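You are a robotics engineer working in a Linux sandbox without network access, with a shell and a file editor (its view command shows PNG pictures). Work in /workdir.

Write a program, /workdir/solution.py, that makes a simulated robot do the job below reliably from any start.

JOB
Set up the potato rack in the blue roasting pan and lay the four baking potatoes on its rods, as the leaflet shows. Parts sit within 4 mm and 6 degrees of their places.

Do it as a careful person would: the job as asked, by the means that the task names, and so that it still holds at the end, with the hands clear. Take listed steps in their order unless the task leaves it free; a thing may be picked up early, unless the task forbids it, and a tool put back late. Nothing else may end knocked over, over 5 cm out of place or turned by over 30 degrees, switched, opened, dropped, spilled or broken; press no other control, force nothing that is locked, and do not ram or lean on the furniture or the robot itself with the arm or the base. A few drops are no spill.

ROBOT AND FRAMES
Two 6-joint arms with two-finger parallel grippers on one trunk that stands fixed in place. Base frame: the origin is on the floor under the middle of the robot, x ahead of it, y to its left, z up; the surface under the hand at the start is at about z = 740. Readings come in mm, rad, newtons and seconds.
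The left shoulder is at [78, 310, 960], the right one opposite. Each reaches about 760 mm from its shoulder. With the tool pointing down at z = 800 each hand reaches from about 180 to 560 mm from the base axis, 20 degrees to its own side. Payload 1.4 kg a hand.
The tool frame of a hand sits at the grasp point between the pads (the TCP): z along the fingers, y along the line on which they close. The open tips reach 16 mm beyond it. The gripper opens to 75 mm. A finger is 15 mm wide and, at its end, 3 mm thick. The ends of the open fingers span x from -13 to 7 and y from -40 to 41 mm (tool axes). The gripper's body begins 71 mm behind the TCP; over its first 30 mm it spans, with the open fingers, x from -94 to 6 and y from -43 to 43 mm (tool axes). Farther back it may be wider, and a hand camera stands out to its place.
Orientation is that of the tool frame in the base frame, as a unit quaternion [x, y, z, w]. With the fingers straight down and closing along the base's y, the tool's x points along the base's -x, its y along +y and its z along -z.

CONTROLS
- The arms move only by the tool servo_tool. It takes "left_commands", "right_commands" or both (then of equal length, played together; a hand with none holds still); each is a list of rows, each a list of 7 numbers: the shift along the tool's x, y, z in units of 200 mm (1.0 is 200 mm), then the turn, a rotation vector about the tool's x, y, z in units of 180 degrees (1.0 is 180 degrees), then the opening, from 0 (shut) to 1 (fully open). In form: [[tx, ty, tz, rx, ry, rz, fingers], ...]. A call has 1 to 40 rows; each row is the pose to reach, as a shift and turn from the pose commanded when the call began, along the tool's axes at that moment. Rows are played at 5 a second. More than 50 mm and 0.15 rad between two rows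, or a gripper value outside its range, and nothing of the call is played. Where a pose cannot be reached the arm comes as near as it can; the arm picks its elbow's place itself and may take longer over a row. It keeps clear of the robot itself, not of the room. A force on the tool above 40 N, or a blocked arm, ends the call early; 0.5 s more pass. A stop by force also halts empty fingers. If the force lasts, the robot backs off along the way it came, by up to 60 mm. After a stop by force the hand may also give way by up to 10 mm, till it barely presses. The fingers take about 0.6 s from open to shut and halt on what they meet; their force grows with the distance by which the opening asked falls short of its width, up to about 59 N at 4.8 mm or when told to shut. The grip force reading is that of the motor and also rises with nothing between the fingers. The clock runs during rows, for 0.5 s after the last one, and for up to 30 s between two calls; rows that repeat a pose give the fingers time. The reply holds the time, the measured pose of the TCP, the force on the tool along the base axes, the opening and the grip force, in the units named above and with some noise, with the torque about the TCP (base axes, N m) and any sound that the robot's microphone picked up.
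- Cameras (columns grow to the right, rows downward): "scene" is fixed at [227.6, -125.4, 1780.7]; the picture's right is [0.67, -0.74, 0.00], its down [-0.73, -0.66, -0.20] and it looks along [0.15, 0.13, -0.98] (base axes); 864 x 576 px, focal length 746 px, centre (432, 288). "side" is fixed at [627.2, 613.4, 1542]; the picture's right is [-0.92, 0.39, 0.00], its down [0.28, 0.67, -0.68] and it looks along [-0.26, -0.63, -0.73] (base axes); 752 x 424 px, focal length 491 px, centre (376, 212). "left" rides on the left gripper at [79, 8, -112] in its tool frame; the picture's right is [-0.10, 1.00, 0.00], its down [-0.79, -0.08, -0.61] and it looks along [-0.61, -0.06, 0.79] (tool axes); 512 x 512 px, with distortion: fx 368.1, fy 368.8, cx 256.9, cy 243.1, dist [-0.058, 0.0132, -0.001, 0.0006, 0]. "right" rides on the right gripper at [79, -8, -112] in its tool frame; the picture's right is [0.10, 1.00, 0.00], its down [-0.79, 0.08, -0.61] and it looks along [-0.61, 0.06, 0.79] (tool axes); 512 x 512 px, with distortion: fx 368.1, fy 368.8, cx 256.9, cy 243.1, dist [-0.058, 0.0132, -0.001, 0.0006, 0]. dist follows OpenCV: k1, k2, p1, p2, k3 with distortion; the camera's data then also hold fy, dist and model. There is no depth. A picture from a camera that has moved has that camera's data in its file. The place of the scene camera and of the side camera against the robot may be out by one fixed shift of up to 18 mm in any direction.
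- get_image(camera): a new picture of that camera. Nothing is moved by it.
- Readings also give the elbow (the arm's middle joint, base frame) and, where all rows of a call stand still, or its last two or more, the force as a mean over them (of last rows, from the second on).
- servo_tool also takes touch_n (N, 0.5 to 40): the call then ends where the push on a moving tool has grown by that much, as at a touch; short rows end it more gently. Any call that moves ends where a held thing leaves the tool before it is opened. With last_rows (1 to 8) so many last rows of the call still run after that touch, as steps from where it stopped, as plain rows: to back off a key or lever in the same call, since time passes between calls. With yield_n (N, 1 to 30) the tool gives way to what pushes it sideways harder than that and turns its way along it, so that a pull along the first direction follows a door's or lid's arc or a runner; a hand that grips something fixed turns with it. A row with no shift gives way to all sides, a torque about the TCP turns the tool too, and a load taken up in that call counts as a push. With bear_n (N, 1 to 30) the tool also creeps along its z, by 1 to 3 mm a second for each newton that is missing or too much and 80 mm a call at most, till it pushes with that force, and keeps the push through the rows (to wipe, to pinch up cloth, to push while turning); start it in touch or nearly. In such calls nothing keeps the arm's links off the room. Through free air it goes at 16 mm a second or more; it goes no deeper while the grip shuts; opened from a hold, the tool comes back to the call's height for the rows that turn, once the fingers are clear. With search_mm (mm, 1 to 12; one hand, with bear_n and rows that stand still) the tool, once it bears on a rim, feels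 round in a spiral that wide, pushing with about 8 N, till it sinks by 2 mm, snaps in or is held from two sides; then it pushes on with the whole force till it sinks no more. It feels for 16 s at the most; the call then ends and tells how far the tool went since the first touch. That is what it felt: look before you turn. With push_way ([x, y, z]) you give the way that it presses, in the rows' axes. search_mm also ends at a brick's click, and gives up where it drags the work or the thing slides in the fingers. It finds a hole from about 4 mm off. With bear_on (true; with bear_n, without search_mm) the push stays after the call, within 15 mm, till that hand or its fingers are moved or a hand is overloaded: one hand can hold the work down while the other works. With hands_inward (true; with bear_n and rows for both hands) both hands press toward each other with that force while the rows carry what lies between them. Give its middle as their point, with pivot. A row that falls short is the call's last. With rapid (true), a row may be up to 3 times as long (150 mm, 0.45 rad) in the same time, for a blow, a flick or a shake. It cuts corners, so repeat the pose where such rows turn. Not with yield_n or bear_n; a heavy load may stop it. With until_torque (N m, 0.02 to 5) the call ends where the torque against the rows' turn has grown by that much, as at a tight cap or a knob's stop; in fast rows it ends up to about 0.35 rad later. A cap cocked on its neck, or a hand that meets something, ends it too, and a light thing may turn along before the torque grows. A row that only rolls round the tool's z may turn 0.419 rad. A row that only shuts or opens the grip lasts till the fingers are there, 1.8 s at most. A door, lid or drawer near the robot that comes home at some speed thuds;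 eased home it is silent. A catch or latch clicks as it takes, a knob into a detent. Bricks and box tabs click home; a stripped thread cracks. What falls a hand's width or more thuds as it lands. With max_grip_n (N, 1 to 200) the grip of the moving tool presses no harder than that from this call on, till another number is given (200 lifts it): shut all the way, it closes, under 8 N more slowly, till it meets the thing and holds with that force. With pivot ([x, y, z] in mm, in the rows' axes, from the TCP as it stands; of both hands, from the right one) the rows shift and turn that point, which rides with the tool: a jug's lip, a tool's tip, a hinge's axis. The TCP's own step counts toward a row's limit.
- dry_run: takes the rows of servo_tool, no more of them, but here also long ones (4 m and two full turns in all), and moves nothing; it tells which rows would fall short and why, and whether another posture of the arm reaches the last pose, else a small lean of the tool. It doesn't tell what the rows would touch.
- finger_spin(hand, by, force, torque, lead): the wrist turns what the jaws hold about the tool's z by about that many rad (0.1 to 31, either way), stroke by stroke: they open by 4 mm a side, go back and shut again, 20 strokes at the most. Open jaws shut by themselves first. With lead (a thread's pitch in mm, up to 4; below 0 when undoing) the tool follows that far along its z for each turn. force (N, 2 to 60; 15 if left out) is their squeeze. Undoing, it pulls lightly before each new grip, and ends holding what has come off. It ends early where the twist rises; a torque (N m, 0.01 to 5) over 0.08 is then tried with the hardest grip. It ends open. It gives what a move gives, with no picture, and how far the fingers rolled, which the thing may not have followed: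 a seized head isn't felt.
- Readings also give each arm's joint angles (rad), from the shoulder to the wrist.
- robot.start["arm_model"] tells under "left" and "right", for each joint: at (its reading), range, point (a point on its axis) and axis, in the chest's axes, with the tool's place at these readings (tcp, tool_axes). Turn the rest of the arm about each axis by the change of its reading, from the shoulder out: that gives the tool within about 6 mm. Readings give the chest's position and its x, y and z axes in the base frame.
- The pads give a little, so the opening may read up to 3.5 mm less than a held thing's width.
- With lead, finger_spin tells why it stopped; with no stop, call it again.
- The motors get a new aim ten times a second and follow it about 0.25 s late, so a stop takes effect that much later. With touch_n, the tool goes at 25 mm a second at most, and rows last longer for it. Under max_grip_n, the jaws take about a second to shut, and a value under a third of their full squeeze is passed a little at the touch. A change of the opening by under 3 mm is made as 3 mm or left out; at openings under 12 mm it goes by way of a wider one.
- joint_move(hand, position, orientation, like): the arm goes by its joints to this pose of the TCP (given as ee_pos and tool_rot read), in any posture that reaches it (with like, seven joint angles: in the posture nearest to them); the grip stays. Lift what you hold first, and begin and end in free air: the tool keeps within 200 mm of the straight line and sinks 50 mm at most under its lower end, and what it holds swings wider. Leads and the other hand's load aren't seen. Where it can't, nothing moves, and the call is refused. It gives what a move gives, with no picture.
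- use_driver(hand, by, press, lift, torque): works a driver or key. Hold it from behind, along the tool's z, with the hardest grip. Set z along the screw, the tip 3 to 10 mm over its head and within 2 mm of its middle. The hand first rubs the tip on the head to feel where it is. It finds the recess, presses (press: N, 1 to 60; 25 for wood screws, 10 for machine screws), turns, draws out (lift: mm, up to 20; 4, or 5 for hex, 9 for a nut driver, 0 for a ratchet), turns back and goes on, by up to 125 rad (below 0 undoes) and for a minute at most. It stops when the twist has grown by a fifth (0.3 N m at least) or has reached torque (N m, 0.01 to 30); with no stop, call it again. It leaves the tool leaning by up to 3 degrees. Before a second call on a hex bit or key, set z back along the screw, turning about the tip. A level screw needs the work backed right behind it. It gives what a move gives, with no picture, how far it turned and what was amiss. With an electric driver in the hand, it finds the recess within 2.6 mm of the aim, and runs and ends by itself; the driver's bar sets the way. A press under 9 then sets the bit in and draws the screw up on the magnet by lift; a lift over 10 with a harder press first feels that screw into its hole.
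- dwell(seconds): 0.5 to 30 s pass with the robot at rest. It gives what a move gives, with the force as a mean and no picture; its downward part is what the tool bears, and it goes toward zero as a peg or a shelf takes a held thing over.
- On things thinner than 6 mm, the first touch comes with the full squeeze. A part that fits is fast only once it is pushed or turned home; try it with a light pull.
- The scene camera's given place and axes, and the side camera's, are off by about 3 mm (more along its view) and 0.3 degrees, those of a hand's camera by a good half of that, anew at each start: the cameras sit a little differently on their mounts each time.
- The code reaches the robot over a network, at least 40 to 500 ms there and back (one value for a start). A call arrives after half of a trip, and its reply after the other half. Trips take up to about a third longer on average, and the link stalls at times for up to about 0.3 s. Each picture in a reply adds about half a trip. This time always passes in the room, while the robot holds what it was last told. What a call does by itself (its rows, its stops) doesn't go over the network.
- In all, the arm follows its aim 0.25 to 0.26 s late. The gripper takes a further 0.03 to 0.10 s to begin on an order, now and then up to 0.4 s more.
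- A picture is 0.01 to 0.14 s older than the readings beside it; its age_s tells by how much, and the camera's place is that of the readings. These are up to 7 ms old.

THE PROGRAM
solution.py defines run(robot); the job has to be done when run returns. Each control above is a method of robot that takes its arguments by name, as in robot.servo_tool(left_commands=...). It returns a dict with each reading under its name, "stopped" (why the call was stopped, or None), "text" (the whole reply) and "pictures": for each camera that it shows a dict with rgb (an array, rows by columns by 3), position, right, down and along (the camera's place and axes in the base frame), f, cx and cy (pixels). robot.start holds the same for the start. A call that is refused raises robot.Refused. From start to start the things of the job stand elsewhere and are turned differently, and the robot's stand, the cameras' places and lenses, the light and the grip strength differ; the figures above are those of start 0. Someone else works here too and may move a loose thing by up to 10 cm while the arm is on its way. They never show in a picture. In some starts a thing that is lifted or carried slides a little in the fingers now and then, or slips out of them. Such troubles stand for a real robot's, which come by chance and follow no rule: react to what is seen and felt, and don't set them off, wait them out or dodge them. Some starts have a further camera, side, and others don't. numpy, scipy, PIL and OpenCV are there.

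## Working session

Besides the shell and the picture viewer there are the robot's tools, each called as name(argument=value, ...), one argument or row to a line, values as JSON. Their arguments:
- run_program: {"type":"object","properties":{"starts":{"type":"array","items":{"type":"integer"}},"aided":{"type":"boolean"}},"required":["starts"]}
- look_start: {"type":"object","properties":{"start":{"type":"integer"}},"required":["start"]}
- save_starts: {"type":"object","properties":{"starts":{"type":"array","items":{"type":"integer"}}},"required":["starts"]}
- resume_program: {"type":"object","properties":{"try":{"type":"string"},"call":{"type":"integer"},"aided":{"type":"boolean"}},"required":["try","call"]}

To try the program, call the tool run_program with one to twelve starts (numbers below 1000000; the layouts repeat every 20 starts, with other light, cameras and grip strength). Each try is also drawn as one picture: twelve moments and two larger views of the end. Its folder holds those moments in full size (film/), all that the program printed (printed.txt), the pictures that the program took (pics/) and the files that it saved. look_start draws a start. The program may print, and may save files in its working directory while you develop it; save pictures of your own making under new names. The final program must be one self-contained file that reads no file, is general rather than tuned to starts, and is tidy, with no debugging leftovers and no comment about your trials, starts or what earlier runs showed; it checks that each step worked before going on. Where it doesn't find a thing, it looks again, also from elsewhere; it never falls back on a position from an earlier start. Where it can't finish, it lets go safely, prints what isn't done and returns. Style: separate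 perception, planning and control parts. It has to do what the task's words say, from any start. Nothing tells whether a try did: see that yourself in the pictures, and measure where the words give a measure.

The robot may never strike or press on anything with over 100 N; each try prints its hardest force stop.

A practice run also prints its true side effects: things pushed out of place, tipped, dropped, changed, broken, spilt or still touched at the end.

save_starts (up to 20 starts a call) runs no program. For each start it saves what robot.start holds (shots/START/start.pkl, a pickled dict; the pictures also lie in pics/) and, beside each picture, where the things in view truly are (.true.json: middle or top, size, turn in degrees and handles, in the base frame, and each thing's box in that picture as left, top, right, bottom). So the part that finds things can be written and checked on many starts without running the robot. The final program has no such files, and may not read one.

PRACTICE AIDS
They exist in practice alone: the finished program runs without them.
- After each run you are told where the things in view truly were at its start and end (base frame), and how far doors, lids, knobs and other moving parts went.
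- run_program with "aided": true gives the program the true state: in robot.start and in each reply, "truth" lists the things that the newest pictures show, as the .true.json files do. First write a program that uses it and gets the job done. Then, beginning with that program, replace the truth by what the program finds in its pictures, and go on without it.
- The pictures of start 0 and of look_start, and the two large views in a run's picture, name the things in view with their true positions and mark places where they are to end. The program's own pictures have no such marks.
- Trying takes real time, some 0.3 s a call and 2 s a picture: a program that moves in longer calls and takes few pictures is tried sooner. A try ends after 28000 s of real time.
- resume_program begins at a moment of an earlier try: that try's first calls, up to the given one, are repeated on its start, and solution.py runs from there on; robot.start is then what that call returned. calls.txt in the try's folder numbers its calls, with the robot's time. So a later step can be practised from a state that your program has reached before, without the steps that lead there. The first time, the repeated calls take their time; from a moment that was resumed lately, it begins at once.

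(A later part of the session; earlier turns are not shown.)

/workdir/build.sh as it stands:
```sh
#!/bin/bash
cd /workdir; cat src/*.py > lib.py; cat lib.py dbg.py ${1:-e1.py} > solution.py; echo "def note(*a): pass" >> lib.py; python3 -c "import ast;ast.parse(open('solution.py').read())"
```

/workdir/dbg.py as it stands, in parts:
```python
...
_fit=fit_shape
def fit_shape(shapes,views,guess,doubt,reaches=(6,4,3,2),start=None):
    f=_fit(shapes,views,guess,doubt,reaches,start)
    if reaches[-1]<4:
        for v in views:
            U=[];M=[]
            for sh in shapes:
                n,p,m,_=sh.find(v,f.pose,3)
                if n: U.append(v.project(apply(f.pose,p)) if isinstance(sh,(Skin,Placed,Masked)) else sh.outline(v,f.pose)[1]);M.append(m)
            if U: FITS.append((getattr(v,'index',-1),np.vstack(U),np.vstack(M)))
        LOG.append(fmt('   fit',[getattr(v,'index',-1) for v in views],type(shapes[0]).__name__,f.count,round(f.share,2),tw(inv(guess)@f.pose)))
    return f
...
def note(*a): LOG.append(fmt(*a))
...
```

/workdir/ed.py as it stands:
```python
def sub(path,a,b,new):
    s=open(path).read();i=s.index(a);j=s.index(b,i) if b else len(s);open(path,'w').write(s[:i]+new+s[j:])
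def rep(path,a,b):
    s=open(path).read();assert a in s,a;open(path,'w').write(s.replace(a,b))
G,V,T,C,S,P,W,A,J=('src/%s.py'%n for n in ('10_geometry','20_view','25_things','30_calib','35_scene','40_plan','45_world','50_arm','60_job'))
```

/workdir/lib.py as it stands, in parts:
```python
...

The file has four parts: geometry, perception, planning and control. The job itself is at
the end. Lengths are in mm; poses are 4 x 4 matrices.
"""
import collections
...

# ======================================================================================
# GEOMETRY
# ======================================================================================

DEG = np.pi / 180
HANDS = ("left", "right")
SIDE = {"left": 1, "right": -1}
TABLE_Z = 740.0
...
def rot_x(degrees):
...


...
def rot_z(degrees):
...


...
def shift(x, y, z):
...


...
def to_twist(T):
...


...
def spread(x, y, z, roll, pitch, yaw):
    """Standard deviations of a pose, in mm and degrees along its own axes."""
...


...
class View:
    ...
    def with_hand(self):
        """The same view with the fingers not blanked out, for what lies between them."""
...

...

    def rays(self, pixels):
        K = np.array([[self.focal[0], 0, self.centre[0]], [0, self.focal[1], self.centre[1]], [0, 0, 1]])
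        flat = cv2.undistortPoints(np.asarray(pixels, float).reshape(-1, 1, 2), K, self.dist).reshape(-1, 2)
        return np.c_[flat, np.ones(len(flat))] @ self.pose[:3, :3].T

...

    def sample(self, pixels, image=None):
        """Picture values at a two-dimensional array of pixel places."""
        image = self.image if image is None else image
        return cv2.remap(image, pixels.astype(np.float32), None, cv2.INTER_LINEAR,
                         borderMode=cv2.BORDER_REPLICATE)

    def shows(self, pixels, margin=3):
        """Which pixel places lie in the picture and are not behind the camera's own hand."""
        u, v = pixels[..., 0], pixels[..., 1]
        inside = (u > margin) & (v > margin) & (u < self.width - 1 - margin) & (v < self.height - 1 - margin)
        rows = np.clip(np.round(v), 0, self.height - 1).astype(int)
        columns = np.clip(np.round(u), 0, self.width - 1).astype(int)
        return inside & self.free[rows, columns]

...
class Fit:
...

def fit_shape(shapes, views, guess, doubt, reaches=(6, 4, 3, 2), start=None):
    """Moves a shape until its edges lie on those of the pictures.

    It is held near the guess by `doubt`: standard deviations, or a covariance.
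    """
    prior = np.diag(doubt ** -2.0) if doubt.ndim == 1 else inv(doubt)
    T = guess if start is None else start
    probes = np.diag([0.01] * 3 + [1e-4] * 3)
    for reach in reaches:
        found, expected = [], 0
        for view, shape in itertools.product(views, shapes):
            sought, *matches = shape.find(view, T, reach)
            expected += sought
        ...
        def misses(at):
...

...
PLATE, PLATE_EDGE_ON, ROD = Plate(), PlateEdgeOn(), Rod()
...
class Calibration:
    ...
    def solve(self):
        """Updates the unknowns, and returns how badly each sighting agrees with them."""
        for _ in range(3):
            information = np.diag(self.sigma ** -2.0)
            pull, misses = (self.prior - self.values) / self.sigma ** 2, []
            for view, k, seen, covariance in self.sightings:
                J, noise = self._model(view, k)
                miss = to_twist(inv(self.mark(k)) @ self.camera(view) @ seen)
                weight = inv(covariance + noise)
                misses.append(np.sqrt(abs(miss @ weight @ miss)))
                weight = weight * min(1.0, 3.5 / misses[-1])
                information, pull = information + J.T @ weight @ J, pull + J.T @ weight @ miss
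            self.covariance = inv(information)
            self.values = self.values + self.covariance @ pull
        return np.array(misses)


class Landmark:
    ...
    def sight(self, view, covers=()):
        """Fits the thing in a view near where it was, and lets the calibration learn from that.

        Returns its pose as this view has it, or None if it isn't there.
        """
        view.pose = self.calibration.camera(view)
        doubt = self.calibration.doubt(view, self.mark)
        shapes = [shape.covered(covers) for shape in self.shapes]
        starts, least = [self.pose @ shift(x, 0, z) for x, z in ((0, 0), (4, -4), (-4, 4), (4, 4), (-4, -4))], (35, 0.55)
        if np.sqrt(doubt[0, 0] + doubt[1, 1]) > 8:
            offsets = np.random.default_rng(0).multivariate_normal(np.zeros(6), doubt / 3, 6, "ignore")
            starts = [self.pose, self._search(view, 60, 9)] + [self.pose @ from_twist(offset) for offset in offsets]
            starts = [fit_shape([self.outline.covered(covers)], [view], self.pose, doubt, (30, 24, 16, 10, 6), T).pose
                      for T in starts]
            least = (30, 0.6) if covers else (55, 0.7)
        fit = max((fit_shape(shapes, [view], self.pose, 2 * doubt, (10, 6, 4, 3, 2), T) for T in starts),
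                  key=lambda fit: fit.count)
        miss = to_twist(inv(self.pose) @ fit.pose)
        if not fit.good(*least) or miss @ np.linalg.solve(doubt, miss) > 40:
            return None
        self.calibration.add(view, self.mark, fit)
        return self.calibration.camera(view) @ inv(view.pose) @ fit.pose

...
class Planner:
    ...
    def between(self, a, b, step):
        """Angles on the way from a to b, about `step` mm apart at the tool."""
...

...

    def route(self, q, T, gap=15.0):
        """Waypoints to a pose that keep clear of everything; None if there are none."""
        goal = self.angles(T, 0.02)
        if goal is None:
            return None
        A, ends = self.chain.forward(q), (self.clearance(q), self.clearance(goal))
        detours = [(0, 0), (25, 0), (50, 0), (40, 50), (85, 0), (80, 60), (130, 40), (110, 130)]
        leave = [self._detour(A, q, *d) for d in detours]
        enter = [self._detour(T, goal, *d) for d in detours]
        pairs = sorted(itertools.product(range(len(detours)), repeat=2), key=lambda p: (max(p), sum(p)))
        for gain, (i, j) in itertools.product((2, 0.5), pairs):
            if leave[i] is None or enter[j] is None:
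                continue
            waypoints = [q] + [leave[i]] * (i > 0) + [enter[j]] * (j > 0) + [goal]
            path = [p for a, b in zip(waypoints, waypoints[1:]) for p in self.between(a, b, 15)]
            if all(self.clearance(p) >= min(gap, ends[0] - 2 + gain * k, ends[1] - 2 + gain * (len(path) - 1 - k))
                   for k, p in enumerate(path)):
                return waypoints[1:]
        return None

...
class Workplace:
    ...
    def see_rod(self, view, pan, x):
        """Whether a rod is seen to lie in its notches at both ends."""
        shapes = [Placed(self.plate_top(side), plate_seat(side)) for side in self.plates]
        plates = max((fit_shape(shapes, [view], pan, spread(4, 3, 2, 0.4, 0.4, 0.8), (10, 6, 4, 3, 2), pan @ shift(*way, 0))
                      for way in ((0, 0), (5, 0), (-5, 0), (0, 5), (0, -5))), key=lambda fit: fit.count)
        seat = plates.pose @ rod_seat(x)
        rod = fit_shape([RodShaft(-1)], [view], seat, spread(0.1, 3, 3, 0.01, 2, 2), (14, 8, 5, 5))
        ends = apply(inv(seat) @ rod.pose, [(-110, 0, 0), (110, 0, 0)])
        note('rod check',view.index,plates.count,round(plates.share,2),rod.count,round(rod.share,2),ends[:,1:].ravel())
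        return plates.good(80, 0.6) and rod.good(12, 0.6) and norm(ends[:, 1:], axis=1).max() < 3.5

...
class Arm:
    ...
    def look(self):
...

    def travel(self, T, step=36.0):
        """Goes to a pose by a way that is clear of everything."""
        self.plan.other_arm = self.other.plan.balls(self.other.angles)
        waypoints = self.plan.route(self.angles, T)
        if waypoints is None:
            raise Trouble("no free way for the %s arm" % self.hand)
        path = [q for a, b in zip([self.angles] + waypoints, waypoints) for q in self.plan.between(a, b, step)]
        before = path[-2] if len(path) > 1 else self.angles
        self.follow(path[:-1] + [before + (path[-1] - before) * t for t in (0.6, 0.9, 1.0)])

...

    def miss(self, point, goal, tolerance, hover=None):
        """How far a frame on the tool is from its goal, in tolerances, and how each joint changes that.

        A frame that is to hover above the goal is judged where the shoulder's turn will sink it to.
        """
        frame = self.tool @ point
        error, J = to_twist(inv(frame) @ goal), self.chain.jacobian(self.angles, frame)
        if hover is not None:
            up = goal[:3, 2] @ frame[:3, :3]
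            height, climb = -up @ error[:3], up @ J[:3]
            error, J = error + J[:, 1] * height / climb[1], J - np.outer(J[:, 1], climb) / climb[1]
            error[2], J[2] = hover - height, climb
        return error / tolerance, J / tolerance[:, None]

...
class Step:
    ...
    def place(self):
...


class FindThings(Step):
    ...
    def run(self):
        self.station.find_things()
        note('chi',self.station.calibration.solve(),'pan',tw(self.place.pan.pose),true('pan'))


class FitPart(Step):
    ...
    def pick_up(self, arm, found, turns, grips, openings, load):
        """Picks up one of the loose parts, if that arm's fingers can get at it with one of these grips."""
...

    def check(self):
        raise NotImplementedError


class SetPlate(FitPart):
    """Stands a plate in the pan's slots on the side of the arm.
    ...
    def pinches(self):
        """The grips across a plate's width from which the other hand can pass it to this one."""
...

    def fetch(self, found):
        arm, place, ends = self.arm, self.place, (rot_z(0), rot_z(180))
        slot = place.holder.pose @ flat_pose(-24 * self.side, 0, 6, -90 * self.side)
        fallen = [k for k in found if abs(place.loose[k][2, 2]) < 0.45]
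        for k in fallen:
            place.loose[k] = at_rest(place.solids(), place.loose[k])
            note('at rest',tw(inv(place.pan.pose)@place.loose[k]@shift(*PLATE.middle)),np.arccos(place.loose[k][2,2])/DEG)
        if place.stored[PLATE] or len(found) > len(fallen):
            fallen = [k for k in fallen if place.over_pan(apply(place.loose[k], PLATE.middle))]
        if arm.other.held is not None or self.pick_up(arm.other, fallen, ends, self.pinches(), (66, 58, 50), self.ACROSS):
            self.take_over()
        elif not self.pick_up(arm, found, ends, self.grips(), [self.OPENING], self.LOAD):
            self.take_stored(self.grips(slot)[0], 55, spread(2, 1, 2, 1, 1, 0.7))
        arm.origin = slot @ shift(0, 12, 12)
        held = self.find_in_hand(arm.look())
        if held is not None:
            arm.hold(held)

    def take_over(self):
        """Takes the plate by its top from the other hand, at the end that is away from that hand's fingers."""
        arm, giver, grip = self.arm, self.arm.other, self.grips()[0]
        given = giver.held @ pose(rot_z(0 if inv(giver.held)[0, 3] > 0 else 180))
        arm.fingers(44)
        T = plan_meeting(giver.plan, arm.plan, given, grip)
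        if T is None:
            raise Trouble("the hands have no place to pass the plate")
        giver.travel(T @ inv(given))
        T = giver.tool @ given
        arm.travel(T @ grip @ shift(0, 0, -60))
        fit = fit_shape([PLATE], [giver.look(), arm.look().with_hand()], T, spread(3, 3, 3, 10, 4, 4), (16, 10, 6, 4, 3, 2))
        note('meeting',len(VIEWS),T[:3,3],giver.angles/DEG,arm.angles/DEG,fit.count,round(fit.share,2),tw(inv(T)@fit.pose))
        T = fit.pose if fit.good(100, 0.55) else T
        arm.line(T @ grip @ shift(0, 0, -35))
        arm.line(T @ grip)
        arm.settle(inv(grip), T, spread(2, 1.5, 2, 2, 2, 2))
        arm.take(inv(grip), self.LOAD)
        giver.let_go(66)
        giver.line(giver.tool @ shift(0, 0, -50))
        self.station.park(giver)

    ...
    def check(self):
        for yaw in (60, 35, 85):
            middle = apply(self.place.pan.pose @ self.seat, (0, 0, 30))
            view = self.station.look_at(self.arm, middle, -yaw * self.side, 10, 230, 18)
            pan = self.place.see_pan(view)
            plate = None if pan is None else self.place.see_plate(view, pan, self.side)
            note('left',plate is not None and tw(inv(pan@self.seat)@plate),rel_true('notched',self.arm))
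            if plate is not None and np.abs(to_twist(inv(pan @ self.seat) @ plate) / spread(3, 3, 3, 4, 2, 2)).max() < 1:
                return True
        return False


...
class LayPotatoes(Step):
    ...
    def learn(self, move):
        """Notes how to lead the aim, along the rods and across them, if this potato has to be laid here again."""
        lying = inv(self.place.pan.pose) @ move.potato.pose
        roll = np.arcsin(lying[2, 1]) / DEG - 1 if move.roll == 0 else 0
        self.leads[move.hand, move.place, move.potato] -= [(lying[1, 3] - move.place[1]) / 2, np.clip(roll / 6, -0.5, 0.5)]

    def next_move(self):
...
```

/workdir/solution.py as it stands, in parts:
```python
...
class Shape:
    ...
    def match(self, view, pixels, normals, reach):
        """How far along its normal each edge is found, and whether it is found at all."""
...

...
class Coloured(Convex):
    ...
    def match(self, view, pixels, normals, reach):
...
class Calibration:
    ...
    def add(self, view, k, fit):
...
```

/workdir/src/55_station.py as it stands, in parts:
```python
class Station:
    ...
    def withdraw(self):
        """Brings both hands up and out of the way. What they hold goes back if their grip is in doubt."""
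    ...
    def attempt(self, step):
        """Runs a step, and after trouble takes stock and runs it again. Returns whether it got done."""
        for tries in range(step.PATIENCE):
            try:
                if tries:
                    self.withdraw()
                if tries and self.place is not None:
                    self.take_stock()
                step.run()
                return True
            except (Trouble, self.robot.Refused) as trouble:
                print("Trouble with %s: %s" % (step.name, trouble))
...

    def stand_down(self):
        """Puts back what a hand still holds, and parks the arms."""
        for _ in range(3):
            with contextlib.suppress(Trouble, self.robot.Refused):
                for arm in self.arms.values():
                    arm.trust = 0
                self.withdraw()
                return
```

```bash
cd /workdir && sed -n '1,334p;430,520p' src/25_things.py
```

```text
class Coloured(Convex):
    """A blue (hue 1) or brown (hue -1) thing, told from what is round it by its colour."""

    def __init__(self, vertices, hue, least):
        super().__init__(vertices)
        self.hue, self.least = hue, least

    def colour_edge(self, view, pixels, normals, reach):
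        """Where the colour ends, roughly, and the profiles in which that was found."""
        offsets, colours = view.profiles(pixels, normals, reach + 5)
        tint = self.hue * blueness(gaussian_filter1d(colours, 1.0, axis=1))
        rough, _, k = peaks(-slope(tint, 1.5) * (np.abs(offsets) <= reach), offsets)
        i = np.arange(len(k))
        inner, outer = (i, np.maximum(k - 7, 0)), (i, np.minimum(k + 7, len(offsets) - 1))
        ok = (tint[inner] - tint[outer] > 0.22) & (tint[inner] > self.least) & (tint[outer] < self.least + 0.05)
        return offsets, linear(colours), np.abs(offsets - rough[:, None]) < 2.6, inner, outer, ok

    def match(self, view, pixels, normals, reach):
        offsets, light, near, inner, outer, ok = self.colour_edge(view, pixels, normals, reach)
        own, other = light[inner], unit(light[outer])
        amount = np.einsum("ijk,ik->ij", light, own - other * (own * other).sum(1, keepdims=True))
        return peaks(-slope(amount) * near, offsets)[0], ok


class Wooden(Coloured):
    """A brown thing that is made up of boxes."""

    def __init__(self, *boxes):
        super().__init__(np.vstack([corners(*box) for box in boxes]), -1, 0.25)
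        self.boxes = boxes

    def edges(self, eye, spacing):
        parts = []
        for box in self.boxes:
            points, tangents = Convex(corners(*box)).edges(eye, spacing)
            beyond, keep = points + 400 * unit(points - eye), np.ones(len(points), bool)
            for other in self.boxes:
                if other is not box:
                    keep &= ~behind_box(beyond, eye, *other)
            parts.append(np.c_[points, tangents][keep])
        return np.hsplit(np.vstack(parts), 2)


class PanRim(Coloured):
    """The pan's outline where it is the rim; lower down, the glossy wall mirrors the table."""

    def edges(self, eye, spacing):
        points, tangents = super().edges(eye, spacing)
        return points[points[:, 2] > 24], tangents[points[:, 2] > 24]

    def match(self, view, pixels, normals, reach):
        offsets, light, near, _, _, ok = self.colour_edge(view, pixels, normals, reach)
        found, rise, k = peaks(slope(light[..., 0]) * near, offsets)
        before, after, beyond = (light[np.arange(len(k)), np.clip(k + n, 0, len(offsets) - 1), 0] for n in (-4, 3, 6))
        return found, ok & (rise > 1.0) & (beyond > 1.25 * before) & (beyond > 0.8 * after)


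class PostTops(Shape):
    """The tops of the posts that form the pan's slots: lighter than what is round them."""

    covers = tuple(((x - 3.5, -135, 0), (x + 3.5, 135, 28.5)) for x in (-83, 83))

    def __init__(self):
        loops = []
        for sx, sy, inner in itertools.product((1, -1), (1, -1), (99.4, 113.4)):
            (x0, x1), (y0, y1) = sorted([sx * 66.9, sx * 84]), sorted([sy * inner, sy * (inner + 7.05)])
            loops.append([(x, y, POST_TOP) for x, y in ((x0, y0), (x0, y1), (x1, y1), (x1, y0))])
        starts, ends = np.reshape(loops, (-1, 3)), np.roll(loops, -1, 1).reshape(-1, 3)
        self.starts, self.ends = starts + unit(ends - starts), ends - unit(ends - starts)

    def edges(self, eye, spacing):
        return along_lines(self.starts, self.ends, eye, 0.7 * spacing)[:2]

    def match(self, view, pixels, normals, reach):
        reach = min(reach, 5)
        offsets, colours = view.profiles(pixels, normals, reach + 2, along=1)
        light = colours.mean(2)
        _, fall, k = peaks(-slope(light) * closeness(offsets, reach), offsets)
        found, _, _ = peaks(-slope(linear(light)) * (np.abs(offsets - offsets[k, None]) < 1.6), offsets)
        return found, (fall > 2.0) & (blueness(colours[np.arange(len(k)), k]) > 0.2)


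class Part(Shape):
    """A part of the rack. It is alike at both ends.

    `marks` are points that fix its pose, `features` the shapes by which it is fitted where it lies loose,
    and `balls` (x, y, z, radius) fill its body.
    """

    marks = vertices = features = balls = None

    @property
    def middle(self):
        return self.marks.mean(0)

    def attitudes(self):
        """The ways in which it may be turned where it has been dropped."""
        raise NotImplementedError

    def apart(self, A, B):
        """By how much two poses differ."""
        return norm(apply(A, self.marks) - apply(facing(B, A[:3, 0]), self.marks), axis=1).max()


class Plate(Part):
    """A notched plate. Its frame is at the middle of its foot, with x along it and z up."""

    ROLL = 15
    marks = np.array([(-80.0, 0, 0), (80, 0, 0), (-80, 0, 52), (80, 0, 52)])
    balls = np.array([(x, 0, z, 2.5) for x in np.linspace(-77.5, 77.5, 32) for z in np.linspace(2.5, 49.5, 11)])

    @property
    def features(self):
        return (self,)

    def attitudes(self):
        return [rot_z(yaw) @ rot_x(roll) for yaw in range(0, 180, 3) for roll in (0, 35, -35, 65, -65, 90, -90, 115, -115)]

    def __init__(self):
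        outline = [(-80, 0), (-80, 49), (-77.4, 52)]
        for x in NOTCHES:
            outline += [(x - 7.2, 52), (x - 4.6, 49), (x - 4.6, 40), (x + 4.6, 40), (x + 4.6, 49), (x + 7.2, 52)]
        outline += [(77.4, 52), (80, 49), (80, 0)]
        self.corners = np.array([(x, 0, z) for x, z in outline], float)
        self.sides = np.roll(self.corners, -1, 0) - self.corners
        self.outward = unit(np.cross(self.sides, [0, 1, 0]))
        self.vertices = corners((-80, -2.5, 0), (80, 2.5, 52))
        limits = np.r_[-80, np.ravel([(x - 4.6, x + 4.6) for x in NOTCHES]), 80].reshape(-1, 2)
        self.covers = (((-79.7, -2.3, 0.3), (79.7, 2.3, 39.8)),) + tuple(
            ((a + 0.2, -2.3, 30), (b - 0.2, 2.3, 48.8)) for a, b in limits) + tuple(
            ((a + 2.8, -2.3, 30), (b - 2.8, 2.3, 51.8)) for a, b in limits)

    def edges(self, eye, spacing):
        shown = ((eye - self.corners) * self.outward).sum(1) > 0
        half, starts, ends = np.array([0, 2.5, 0]), [], []
        for side in (1, -1):
            which = shown | (side * eye[1] > 2.5)
            starts.append(self.corners[which] + side * half)
            ends.append(starts[-1] + self.sides[which])
        which = shown | np.roll(shown, 1)
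        starts.append(self.corners[which] - 0.7 * half)
        ends.append(self.corners[which] + 0.7 * half)
        return along_lines(np.vstack(starts), np.vstack(ends), eye, 0.7 * spacing)[:2]


class PlateEdgeOn(Plate):
    """A plate as a hand sees it from in line with it: its near end and its top."""

    def edges(self, eye, spacing):
        points, tangents = super().edges(eye, spacing)
        keep = (points[:, 0] < -79.9) | (points[:, 2] > 48.9)
        return points[keep], tangents[keep]

    def search(self, view, T, pivot, distance, turn):
        """Slides and turns the plate in its own plane till the steps of its top lie on edges."""
        points, tangents = self.edges(apply(inv(T), view.eye), 2e-3)
        points = np.unique(points[np.abs(tangents[:, 1]) > 0.9].round(2) * [1, 0, 1], axis=0)
        points = points[~np.any([behind_box(points, apply(inv(T), view.eye), *box) for box in self.covers], 0)]
        light = cv2.GaussianBlur(np.log(view.image.mean(2) + 20), (0, 0), sigmaX=1.5, sigmaY=0.7)
        strength = np.minimum(np.abs(np.gradient(light, axis=0)), 0.07) * view.free
        steps = np.arange(-distance, distance + 0.1, 0.4)
        moves = np.array([(x, 0, z) for x in steps for z in steps])
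        best = (-np.inf, T)
        for angle in np.arange(-turn, turn + 0.1, 0.4):
            turned = shift(*pivot) @ pose(rot_y(angle)) @ shift(*-np.asarray(pivot, float))
            score = view.sample(view.project(apply(T, apply(turned, points) + moves[:, None])), strength).sum(1)
            score = score * (1 - 0.004 * norm(moves, axis=1) - 0.004 * abs(angle))
            if score.max() > best[0]:
                best = (score.max(), T @ shift(*moves[score.argmax()]) @ turned)
        return best[1]


class PlateTop(Plate):
    """What shows of a plate above the pan's rim."""

    def edges(self, eye, spacing):
        points, tangents = super().edges(eye, spacing)
        return points[points[:, 2] > 30], tangents[points[:, 2] > 30]


class RodShaft(Shape):
    """The shaft of a rod over the blue pan; from aslant, only its upper (1) or lower (-1) edge.

    The rod's frame is at its middle, with x along it and z up.
    """

    def __init__(self, edge):
        self.edge = edge

    def edges(self, eye, spacing):
        distance = np.hypot(eye[1], eye[2])
        angles = np.arctan2(eye[2], eye[1]) + np.array([1, -1]) * np.arccos(min(1.0, 4 / distance))
        touches = np.c_[np.zeros(2), 4 * np.cos(angles), 4 * np.sin(angles)]
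        reach = np.array([[102.0, 0, 0], [-102.0, 0, 0]])
        shown = self.edge * touches[:, 2] >= min(-1.3, (self.edge * touches[:, 2]).max())
        return along_lines((touches + reach)[shown], (touches - reach)[shown], eye, 1.5 * spacing)[:2]

    def match(self, view, pixels, normals, reach):
        if reach < 5:
            return super().match(view, pixels, normals, reach)
        offsets, colours = view.profiles(pixels, normals, reach + 2)
        found, rise, _ = peaks(slope(blueness(colours), 2.0) * (np.abs(offsets) <= reach), offsets)
        return found, rise > 0.04


class Placed(Shape):
    """A shape as a part of a larger thing."""

    def __init__(self, shape, T):
        self.shape, self.pose = shape, T

    def find(self, view, T, reach):
        sought, points, pixels, normals = self.shape.find(view, T @ self.pose, reach)
        return sought, apply(self.pose, points), pixels, normals


class Masked(Shape):
    """A shape that is looked for in its own copy of a view, of which more is blanked out."""

    def __init__(self, shape, view):
        self.shape, self.view = shape, view

    def find(self, view, T, reach):
        return self.shape.find(self.view, T, reach)


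class RodHead(Convex):
    def __init__(self, end):
        t = np.linspace(0, 2 * np.pi, 24, endpoint=False)
        super().__init__(np.vstack([np.c_[np.full(24, end * x), r * np.cos(t), r * np.sin(t)]
                                    for x, r in ((116, 6.9), (116.2, 7), (121, 7), (122, 6))]))
        self.covers = (((-116, -4.5, -4.5), (116, 4.5, 4.5)),)

    def edges(self, eye, spacing):
        return super().edges(eye, 0.6 * spacing)


class RodGleam(Shape):
    """The bright line along a rod's shaft, which shows before any background."""

    def edges(self, eye, spacing):
        return along_lines(np.array([[-110.0, 0, 0]]), np.array([[110.0, 0, 0]]), eye, 1.5 * spacing)[:2]

    def match(self, view, pixels, normals, reach):
        offsets, colours = view.profiles(pixels, normals, reach + 6)
        ridge = -gaussian_filter1d(np.log(colours.mean(2) + 20), 4.0, axis=1, order=2)
        found, height, _ = peaks(ridge * (np.abs(offsets) <= reach), offsets)
        return found, height > 0.002


class Rod(Part):
    """A whole rod."""

    ROLL = 0.1
    marks = np.array([(-119.0, 0, 0), (119, 0, 0)])
    vertices = corners((-122, -7, -7), (122, 7, 7))
    balls = np.array([(x, 0, 0, 7) for x in np.linspace(-119, 119, 35)])
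    features = (RodGleam(), RodHead(-1), RodHead(1))

    def attitudes(self):
        return [rot_z(yaw) @ rot_y(pitch) for yaw in np.arange(0, 180, 1.5) for pitch in (0, 11, -11)]

    def edges(self, eye, spacing):
        return map(np.vstack, zip(*(piece.visible(eye, spacing) for piece in (RodShaft(0), *self.features[1:]))))


def fit_held_rod(view, T):
    """Finds a rod in the fingers of the hand that took the picture, by its two heads.

    The near head is close to the camera. The far one is the first bright ridge along the shaft,
    in the slit between the fingers.
    """
    head, doubt = RodHead(-1), spread(1.5, 1, 1.5, 0.01, 0.01, 0.01)
    sight = unit(([-119, 0, 0] - apply(inv(T), view.eye)) * [1, 0, 1])
    grid = itertools.product(np.arange(-8, 8.1, 2), np.arange(-2.8, 2.9, 0.35), np.arange(-12, 12.1, 0.35))
    moves = np.array(list(grid)) @ [sight, [0, 1, 0], np.cross(sight, [0, 1, 0])]
    scores = head.scores(view, T, moves) * (1 - 0.01 * norm(moves, axis=1))
    T = fit_shape([head], [view], T @ shift(*moves[scores.argmax()]), doubt, (4, 3, 2)).pose
    poses = [T @ shift(-119, 0, 0) @ pose(rot_y(angle)) @ shift(119, 0, 0) for angle in np.arange(11, -8, -0.1)]
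    pixels = view.project([[apply(P, (119, y, np.sqrt(49 - y * y))) for P in poses]
                           for y in np.array([-1, -2, -3]) * SIDE[view.name]])
    ridge = -gaussian_filter1d(np.log(view.sample(pixels).mean((0, 2)) + 20), 2.5, order=2)
    if ridge.max() < 0.008:
        return Fit(T)
    first = np.argmax(ridge > 0.008)
    return fit_shape([head], [view], poses[first + ridge[first:first + 12].argmax()], doubt, (3, 2))


class Skin(Shape):
    """The speckles on one potato, learnt from pictures in which its pose is known."""

    STEP, HALF = 0.5, 9

    def __init__(self):
        self.centres, self.normals = potato_vertices(420), potato_normals(420)
        across = unit(np.cross(self.normals, [0.1, 0.2, 1.0]))
        self.axes = np.stack([across, np.cross(self.normals, across)], 1)
        self.patches, self.clearness = {}, np.zeros(len(self.centres))

    def learn(self, view, T):
        """Keeps the patches that this view shows more clearly than any before."""
        clearness = self._clearness(view, T)
        for k in np.flatnonzero(clearness > 1.3 * self.clearness):
            self.patches[k], self.clearness[k] = self._patch(view, T, k, self.HALF), clearness[k]

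    def _clearness(self, view, T):
        sight = apply(inv(T), view.eye) - self.centres
        square = (unit(sight) * self.normals).sum(1)
        rims = self.centres[:, None] + self.HALF * self.STEP * np.concatenate([self.axes, -self.axes], 1)
        shown = (square > 0.5) & view.shows(view.project(apply(T, rims))).all(1)
        return shown * square / np.maximum(norm(sight, axis=1), 120)

    def _patch(self, view, T, k, half):
        """A square of the skin, laid flat and with the shading taken out."""
        steps = self.STEP * np.arange(-half, half + 1)
        places = self.centres[k] + np.stack(np.meshgrid(steps, steps), -1) @ self.axes[k]
        patch = view.sample(view.project(apply(T, places)), view.light)
        return np.clip(patch - cv2.GaussianBlur(patch, (0, 0), 4.0), -0.08, 0.08)

    def find(self, view, T, reach):
        sought, found = np.flatnonzero(self._clearness(view, T) * self.clearness), []
        far = int(np.ceil(reach / self.STEP * norm(T[:3, 3] - view.eye) / view.focal[0])) + 1
        offsets = self.STEP * np.arange(-far, far + 1)
        for k in sought:
            patch = self._patch(view, T, k, self.HALF + far)
            score = cv2.matchTemplate(patch, self.patches[k], cv2.TM_CCOEFF_NORMED)
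            row, column = np.unravel_index(score.argmax(), score.shape)
            if score[row, column] > 0.55 and 0 < row < 2 * far and 0 < column < 2 * far:
                place = self.centres[k] + peaks(np.array([score[row], score[:, column]]), offsets)[0] @ self.axes[k]
                found += [np.r_[self.centres[k], place, normal] for normal in np.eye(2)]
        points, places, normals = np.hsplit(np.reshape(found, (-1, 8)), [3, 6])
        return 2 * len(sought), points, view.project(apply(T, places)), normals


    return normals * np.sign((normals * points).sum(1, keepdims=True))


PAN_FLOOR, POST_TOP, ROD_SEAT, POTATO_SEAT = 3.5, 24.3, 47.5, 69.4
POTATO_HEIGHT, POTATO_ROLL = 20.3, 13.0
POTATO_AXES = pose(rot_z(0.6) @ rot_y(-1.3) @ rot_x(-0.5))
NOTCHES = (-55, -21, 21, 55)
HOLDER_SLOTS = (-24, 24)
REST_PLACES = (-49.5, -16.5, 16.5, 49.5)
POTATO_TERMS = (
    0.026, 0.001, -0.157, 0.066, -0.064, -0.092, 0.033, 0.001, 0.004, 0.203, -0.228, -0.244, -0.292, -0.110,
    -0.042, -0.128, 0.456, 0.369, -0.316, -0.001, -0.032, 0.079, 0.001, 0.548, 0.063, -0.019, -0.150, 0.460,
    -0.069, 0.050, -0.177, 0.046, -0.040, 0.076, 0.125, 0.024, 0.959, 0.060, 4.534, 0.060, 6.312, 0.108, 3.971,
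    0.037, 0.997, -0.047, -0.169, 0.413, 0.430, 0.511, 0.377, 0.159, 0.016, 4.698, 0.105, 12.982, 0.478, 13.149,
    0.020, 4.208, 0.127, 0.422, -0.033, -0.282, -0.176, 0.050, 7.969, 0.028, 15.637, 0.188, 7.494, 0.289, 0.090,
    0.556, 0.132, 4.524, -0.195, 4.853, -0.151, -0.064, 0.907)

PAN_BOXES = [((-85, -135, 0), (85, 135, PAN_FLOOR))] + [
    (np.minimum(flip * near, flip * far), np.maximum(flip * near, flip * far))
    for flip in np.array([(1, 1, 1), (1, -1, 1), (-1, 1, 1), (-1, -1, 1)])
    for near, far in (((80, 0, 0), (85, 135, 28)), ((0, 130, 0), (85, 135, 28)), ((66, 99, 0), (85, 121, POST_TOP)))]
PAN_OUTLINE = Coloured(pan_vertices(), 1, 0.25)
PAN = (PanRim(pan_vertices(), 1, 0.25), PostTops())
HOLDER = (Wooden(((-38, -88, 0), (38, 88, 18))).covered(((x - 5, -83, 18), (x + 5, 83, 61)) for x in HOLDER_SLOTS),)
REST = (Wooden(((-74.8, -65.5, 0), (74.8, 65.5, 7)), *(((x - 5.3, -63.6, 7), (x + 5.3, 63.6, 22)) for x in (-65, 65)))
        .covered(((-125, y - 6.5, 17), (125, y + 6.5, 27)) for y in REST_PLACES),)
PLATE, PLATE_EDGE_ON, ROD = Plate(), PlateEdgeOn(), Rod()
POTATO = Coloured(potato_vertices(), -1, 0.25)


class TopView:
    """A picture laid flat on a level, for finding things by their colour and outline."""

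    CELL = 2.5

    def __init__(self, view, low, high, z):
        self.view, self.z = view, z
        xs, ys = (np.arange(a, b, self.CELL) for a, b in zip(low, high))
        self.places = np.stack(np.meshgrid(xs, ys, [z], indexing="ij"), -1)[:, :, 0]
        pixels = view.project(self.places)
        self.known = view.shows(pixels) & ((self.places - view.eye) @ view.pose[:3, 2] > 20)
        self.tint = blueness(view.sample(pixels, cv2.GaussianBlur(view.image, (0, 0), 0.8)))

    def footprint(self, vertices, T, size):
        """The cells that a convex thing hides, in a square of that size round its place."""
        points = apply(T, vertices)
        eye = self.view.eye if self.view.name in HANDS else T[:3, 3] + [0, 0, 1e4]
        flat = eye + (points - eye) * ((self.z - eye[2]) / np.minimum(points[:, 2] - eye[2], -1))[:, None]
        cells = ((flat - T[:3, 3])[:, 1::-1] / self.CELL + size // 2) * 16
        mask = np.zeros((size, size), np.uint8)
        return cv2.fillConvexPoly(mask, cv2.convexHull(cells.astype(np.int32)), 1, shift=4)

    def scores(self, shape, z, yaws):
        """For each cell the best agreement (up to 1) of the shape's outline there, and its yaw."""
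        colour = np.clip((shape.hue * self.tint - 0.2) / 0.08, -1, 1).astype(np.float32)
        if shape.covers:
            colour = cv2.morphologyEx(colour, cv2.MORPH_CLOSE, cv2.getStructuringElement(cv2.MORPH_ELLIPSE, (7, 7)))
        colour *= self.known
        size = 2 * int(np.abs(shape.vertices[:, :2]).max() * 1.3 / self.CELL + 16) + 1
        middle, brush = self.places.mean((0, 1)), cv2.getStructuringElement(cv2.MORPH_ELLIPSE, (9, 9))
        best, best_yaw = np.full(colour.shape, -1.0), np.zeros(colour.shape)
        for yaw in yaws:
            T = flat_pose(middle[0], middle[1], z, yaw)
            body = self.footprint(shape.vertices, T, size)
            inner, outer = body - cv2.erode(body, brush), cv2.dilate(body, brush) - body
            kernel = (inner / max(inner.sum(), 1) - outer / max(outer.sum(), 1)).astype(np.float32) / 2
            score = cv2.filter2D(colour, -1, kernel, borderType=cv2.BORDER_CONSTANT)
            best_yaw[score > best] = yaw
            best = np.maximum(best, score)
        return best, best_yaw

    def search(self, shape, z, yaws, count=1, apart=50.0, allowed=None):
        """The best places of a shape, as (score, pose), no nearer to each other than `apart`."""
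        score, yaw = self.scores(shape, z, yaws)
        if allowed is not None:
            score[~allowed(self.places)] = -1
        found = []
        for _ in range(count):
            cell = np.unravel_index(score.argmax(), score.shape)
            found.append((score[cell], flat_pose(*self.places[cell][:2], z, yaw[cell])))
            score[norm(self.places - self.places[cell], axis=2) < apart] = -1
        return found
```

```bash
cd /workdir && cat > final.sh <<'E'
#!/bin/bash
cd /workdir
python3 - <<'P'
import glob,re,ast
parts=[]
for f in sorted(glob.glob('src/*.py')):
    lines=[l for l in open(f).read().split('\n') if not re.match(r'\s*note\(',l) and '#dev' not in l]
    parts.append('\n'.join(lines).strip('\n'))
s='\n\n\n'.join(parts)+'\n'
s=re.sub(r'\n{4,}','\n\n\n',s)
ast.parse(s);open('final.py','w').write(s)
P
[ "$1" = keep ] || cp final.py solution.py
E
chmod +x final.sh; ./final.sh keep; cat > lint.py <<'E'
import ast,re,collections,builtins
s=open('final.py').read();t=ast.parse(s)
for i,l in enumerate(s.split('\n'),1):
    if len(l)>120: print('long',i,len(l),l.strip()[:70])
    if l!=l.rstrip(): print('trail',i)
loads=collections.Counter()
for n in ast.walk(t):
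    if isinstance(n,ast.Name) and isinstance(n.ctx,ast.Load): loads[n.id]+=1
    if isinstance(n,ast.Attribute) and isinstance(n.ctx,ast.Load): loads[n.attr]+=1
for n in ast.walk(t):
    if isinstance(n,(ast.FunctionDef,ast.ClassDef)) and not loads[n.name] and not n.name.startswith('__'): print('unused def',n.name,n.lineno)
    if isinstance(n,ast.Attribute) and isinstance(n.ctx,ast.Store) and not loads[n.attr]: print('unused attr',n.attr,n.lineno)
    if isinstance(n,ast.Name) and isinstance(n.ctx,ast.Store) and not loads[n.id] and n.id!='_': print('unused name',n.id,n.lineno)
    if isinstance(n,(ast.Import,ast.ImportFrom)):
        for a in n.names:
            if not loads[a.asname or a.name]: print('unused import',a.name)
    if isinstance(n,ast.FunctionDef):
        used={m.id for m in ast.walk(n) if isinstance(m,ast.Name) and isinstance(m.ctx,ast.Load)}
        st={m.id for m in ast.walk(n) if isinstance(m,ast.Name) and isinstance(m.ctx,ast.Store)}|{a.arg for a in n.args.args}
        u=st-used-{'_','self'}
        if u and not isinstance(n.body[-1],ast.Raise): print('unused local',n.name,n.lineno,u)
defined=set(dir(builtins))
for n in ast.walk(t):
    if isinstance(n,(ast.FunctionDef,ast.ClassDef)): defined.add(n.name)
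    if isinstance(n,ast.Name) and isinstance(n.ctx,ast.Store): defined.add(n.id)
    if isinstance(n,ast.arg): defined.add(n.arg)
    if isinstance(n,ast.alias): defined.add(n.asname or n.name)
    if isinstance(n,ast.ExceptHandler) and n.name: defined.add(n.name)
for n in ast.walk(t):
    if isinstance(n,ast.Name) and n.id not in defined: print('undefined',n.id,n.lineno)
# defaults never overridden
calls=collections.defaultdict(list)
for n in ast.walk(t):
    if isinstance(n,ast.Call):
        f=n.func.attr if isinstance(n.func,ast.Attribute) else getattr(n.func,'id',None)
        calls[f].append((len(n.args)+9*any(isinstance(a,ast.Starred) for a in n.args),{k.arg for k in n.keywords}))
for n in ast.walk(t):
    if isinstance(n,ast.FunctionDef) and n.name!='__init__':
        args=[a.arg for a in n.args.args if a.arg!='self']
        for k,a in list(enumerate(args))[len(args)-len(n.args.defaults):]:
            o=[c>k or a in kw for c,kw in calls[n.name]]
            if not any(o): print('default never set',n.name,a)
            if o and all(o): print('default never used',n.name,a)
print(len(s.split('\n')),'lines')
E
python3 lint.py
```

```text
long 560 123 return [rot_z(yaw) @ rot_x(roll) for yaw in range(0, 180, 3) for roll 
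long 1091 121 starts, least = [self.pose @ shift(x, 0, z) for x, z in ((0, 0), (4, -
long 1621 124 plates = max((fit_shape(shapes, [view], pan, spread(4, 3, 2, 0.4, 0.4,
long 2256 122 if arm.other.held is not None or self.pick_up(arm.other, fallen, ends,
long 2276 124 fit = fit_shape([PLATE], [giver.look(), arm.look().with_hand()], T, sp
long 2353 121 if plate is not None and np.abs(to_twist(inv(pan @ self.seat) @ plate)
long 2503 123 self.leads[move.hand, move.place, move.potato] -= [(lying[1, 3] - move
unused def on_level 248
unused local find 666 {'view'}
default never used fit_shape reaches
default never set shows margin
default never set route gap
default never set travel step
default never used miss hover
2685 lines
```

```bash
cd /workdir && cp -r src src_036 && cat > /tmp/e.py <<'E'
exec(open('ed.py').read())
ST='src/55_station.py'
rep(G,'''The file has four parts: geometry, perception, planning and control. The job itself is at
the end. Lengths are in mm; poses are 4 x 4 matrices.
''','''The parts of this file are geometry, perception, planning, the model of the workplace, control,
and the steps of the job. Lengths are in mm; poses are 4 x 4 matrices.

Things are found by fitting their known shapes to the edges in pictures. The arms are calibrated
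on the pan as the work goes on, and every part is guided into its place by the camera on the hand.
''')
sub(V,'    def rays(self, pixels):','    def sample(','')
rep(V,'''    def shows(self, pixels, margin=3):
        """Which pixel places lie in the picture and are not behind the camera's own hand."""
        u, v = pixels[..., 0], pixels[..., 1]
''','''    def shows(self, pixels):
        """Which pixel places lie in the picture and are not blanked out."""
        u, v, margin = pixels[..., 0], pixels[..., 1], 3
''')
rep(V,'reaches=(6, 4, 3, 2), start=None):','reaches, start=None):')
rep(V,'''    It is held near the guess by `doubt`: standard deviations, or a covariance.
''','''    It is held near the guess by `doubt`: standard deviations, or a covariance. `reaches` tell for
    each round how many pixels away an edge is looked for.
''')
rep(T,'''    def attitudes(self):
        return [rot_z(yaw) @ rot_x(roll) for yaw in range(0, 180, 3) for roll in (0, 35, -35, 65, -65, 90, -90, 115, -115)]

''','')
rep(T,'''    @property
    def features(self):
        return (self,)

''','')
rep(T,'''            ((a + 2.8, -2.3, 30), (b - 2.8, 2.3, 51.8)) for a, b in limits)

''','''            ((a + 2.8, -2.3, 30), (b - 2.8, 2.3, 51.8)) for a, b in limits)

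    @property
    def features(self):
        return (self,)

    def attitudes(self):
        rolls = (0, 35, -35, 65, -65, 90, -90, 115, -115)
        return [rot_z(yaw) @ rot_x(roll) for yaw in range(0, 180, 3) for roll in rolls]

''')
rep(T,'''    `marks` are points that fix its pose, `features` the shapes by which it is fitted where it lies loose,
    and `balls` (x, y, z, radius) fill its body.
''','''    `marks` are points that fix its pose, `features` the shapes by which it is fitted where it lies loose,
    `balls` (x, y, z, radius) fill its body, and ROLL is the doubt in its roll while it is fitted.
''')
rep(T,"marks = vertices = features = balls = None","ROLL = marks = vertices = features = balls = None")
rep(S,'''        starts, least = [self.pose @ shift(x, 0, z) for x, z in ((0, 0), (4, -4), (-4, 4), (4, 4), (-4, -4))], (35, 0.55)
''','''        starts = [self.pose @ shift(x, 0, z) for x, z in ((0, 0), (4, -4), (-4, 4), (4, 4), (-4, -4))]
        least = (35, 0.55)
''')
rep(W,'''        plates = max((fit_shape(shapes, [view], pan, spread(4, 3, 2, 0.4, 0.4, 0.8), (10, 6, 4, 3, 2), pan @ shift(*way, 0))
                      for way in ((0, 0), (5, 0), (-5, 0), (0, 5), (0, -5))), key=lambda fit: fit.count)
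''','''        starts = [pan @ shift(*way, 0) for way in ((0, 0), (5, 0), (-5, 0), (0, 5), (0, -5))]
        plates = max((fit_shape(shapes, [view], pan, spread(4, 3, 2, 0.4, 0.4, 0.8), (10, 6, 4, 3, 2), start)
                      for start in starts), key=lambda fit: fit.count)
''')
s=open(W).read()
open(W,'w').write('''# ======================================================================================
# THE WORKPLACE
#
# The pan's frame is on the table under its middle, with x away from the robot and y to the left.
# ======================================================================================

'''+s)
rep(J,'''        if arm.other.held is not None or self.pick_up(arm.other, fallen, ends, self.pinches(), (66, 58, 50), self.ACROSS):
''','''        if (arm.other.held is not None
                or self.pick_up(arm.other, fallen, ends, self.pinches(), (66, 58, 50), self.ACROSS)):
''')
rep(J,'''        fit = fit_shape([PLATE], [giver.look(), arm.look().with_hand()], T, spread(3, 3, 3, 10, 4, 4), (16, 10, 6, 4, 3, 2))
''','''        views = [giver.look(), arm.look().with_hand()]
        fit = fit_shape([PLATE], views, T, spread(3, 3, 3, 10, 4, 4), (16, 10, 6, 4, 3, 2))
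''')
rep(J,'''    def check(self):
        for yaw in (60, 35, 85):
''','''    def check(self):
        """Looks at the plate's face, to see it stand upright on the pan's floor."""
        tolerance = spread(3, 3, 3, 4, 2, 2)
        for yaw in (60, 35, 85):
''')
rep(J,"np.abs(to_twist(inv(pan @ self.seat) @ plate) / spread(3, 3, 3, 4, 2, 2)).max() < 1","np.abs(to_twist(inv(pan @ self.seat) @ plate) / tolerance).max() < 1")
rep(J,'''        self.leads[move.hand, move.place, move.potato] -= [(lying[1, 3] - move.place[1]) / 2, np.clip(roll / 6, -0.5, 0.5)]
''','''        along, across = (lying[1, 3] - move.place[1]) / 2, np.clip(roll / 6, -0.5, 0.5)
        self.leads[move.hand, move.place, move.potato] -= [along, across]
''')
rep(P,'def route(self, q, T, gap=15.0):','def route(self, q, T):')
rep(P,'min(gap, ends[0]','min(15, ends[0]')
rep(A,'def travel(self, T, step=36.0):','def travel(self, T):')
rep(A,'self.plan.between(a, b, step)]','self.plan.between(a, b, 36)]')
rep(A,'def miss(self, point, goal, tolerance, hover=None):','def miss(self, point, goal, tolerance, hover):')
rep(C,'''        """Updates the unknowns, and returns how badly each sighting agrees with them."""
''','''        """Updates the unknowns; sightings that agree badly with the rest count for less."""
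''')
rep(C,"pull, misses = (self.prior - self.values) / self.sigma ** 2, []","pull = (self.prior - self.values) / self.sigma ** 2")
rep(C,'''                misses.append(np.sqrt(abs(miss @ weight @ miss)))
                weight = weight * min(1.0, 3.5 / misses[-1])
''','''                weight = weight * 3.5 / max(3.5, np.sqrt(abs(miss @ weight @ miss)))
''')
rep(C,"        return np.array(misses)\n","")
rep(J,"note('chi',self.station.calibration.solve(),'pan'","note('chi','pan'")
rep('dbg.py',"reaches=(6,4,3,2),start=None","reaches,start=None")
E
python3 /tmp/e.py && ./final.sh keep && python3 lint.py; grep -n "rays(\|on_level" dev.py dbg.py sim.py e*.py | head; grep -n -i "trial\|start [0-9]\|run [0-9]\|earlier run\|debug\|TODO" final.py
```

```text
unused local find 662 {'view'}
2692 lines
```

```bash
cd /workdir && cat > /tmp/e.py <<'E'
exec(open('ed.py').read())
ST='src/55_station.py'
rep(ST,'''        """Runs a step, and after trouble takes stock and runs it again. Returns whether it got done."""
''','''        """Runs a step, and after trouble of any kind takes stock and runs it again. Returns whether it got done."""
''')
rep(ST,"except (Trouble, self.robot.Refused) as trouble:","except Exception as trouble:")
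rep(ST,'''        """Puts back what a hand still holds, and parks the arms."""
        for _ in range(3):
            with contextlib.suppress(Trouble, self.robot.Refused):
                for arm in self.arms.values():
                    arm.trust = 0
                self.withdraw()
                return
''','''        """Puts back what a hand still holds, and parks the arms."""
        for arm in self.arms.values():
            arm.trust = 0
        for _ in range(3):
            try:
                self.withdraw()
                return
            except Exception as trouble:
                print("Trouble with parking the arms: %s" % trouble)
''')
E
python3 /tmp/e.py && ./final.sh && python3 lint.py; ls runs/033_start60 runs/033_start60/film | head -40; ls runs | grep -v _start | head; tail -c 600 solution.py
```

```text
unused local find 662 {'view'}
2694 lines
runs/033_start60:
calls.txt
film
film.png
log.txt
moves.pkl
pics
printed.txt
solution.py
truths.pkl
views.pkl

runs/033_start60/film:
00_0s.png
01_20s.png
02_66s.png
03_90s.png
04_133s.png
05_169s.png
06_237s.png
07_302s.png
08_418s.png
09_518s.png
10_679s.png
11_679s.png
(error).max() < 1 + 0.2 * tries:
                return rack
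        raise Trouble("the potato doesn't come down between the rods")


def run(robot):
    station = Station(robot)
    steps = [FindThings(station, "finding the things"), SetPlate(station, "right"), SetPlate(station, "left"),
             *(LayRod(station, number, x) for number, x in enumerate((-21, -55, 55, 21), 1)), LayPotatoes(station)]
    while steps and station.attempt(steps[0]):
        steps.pop(0)
    station.stand_down()
    print("Not done: %s." % ", ".join(step.name for step in steps) if steps else "The job is done.")
```

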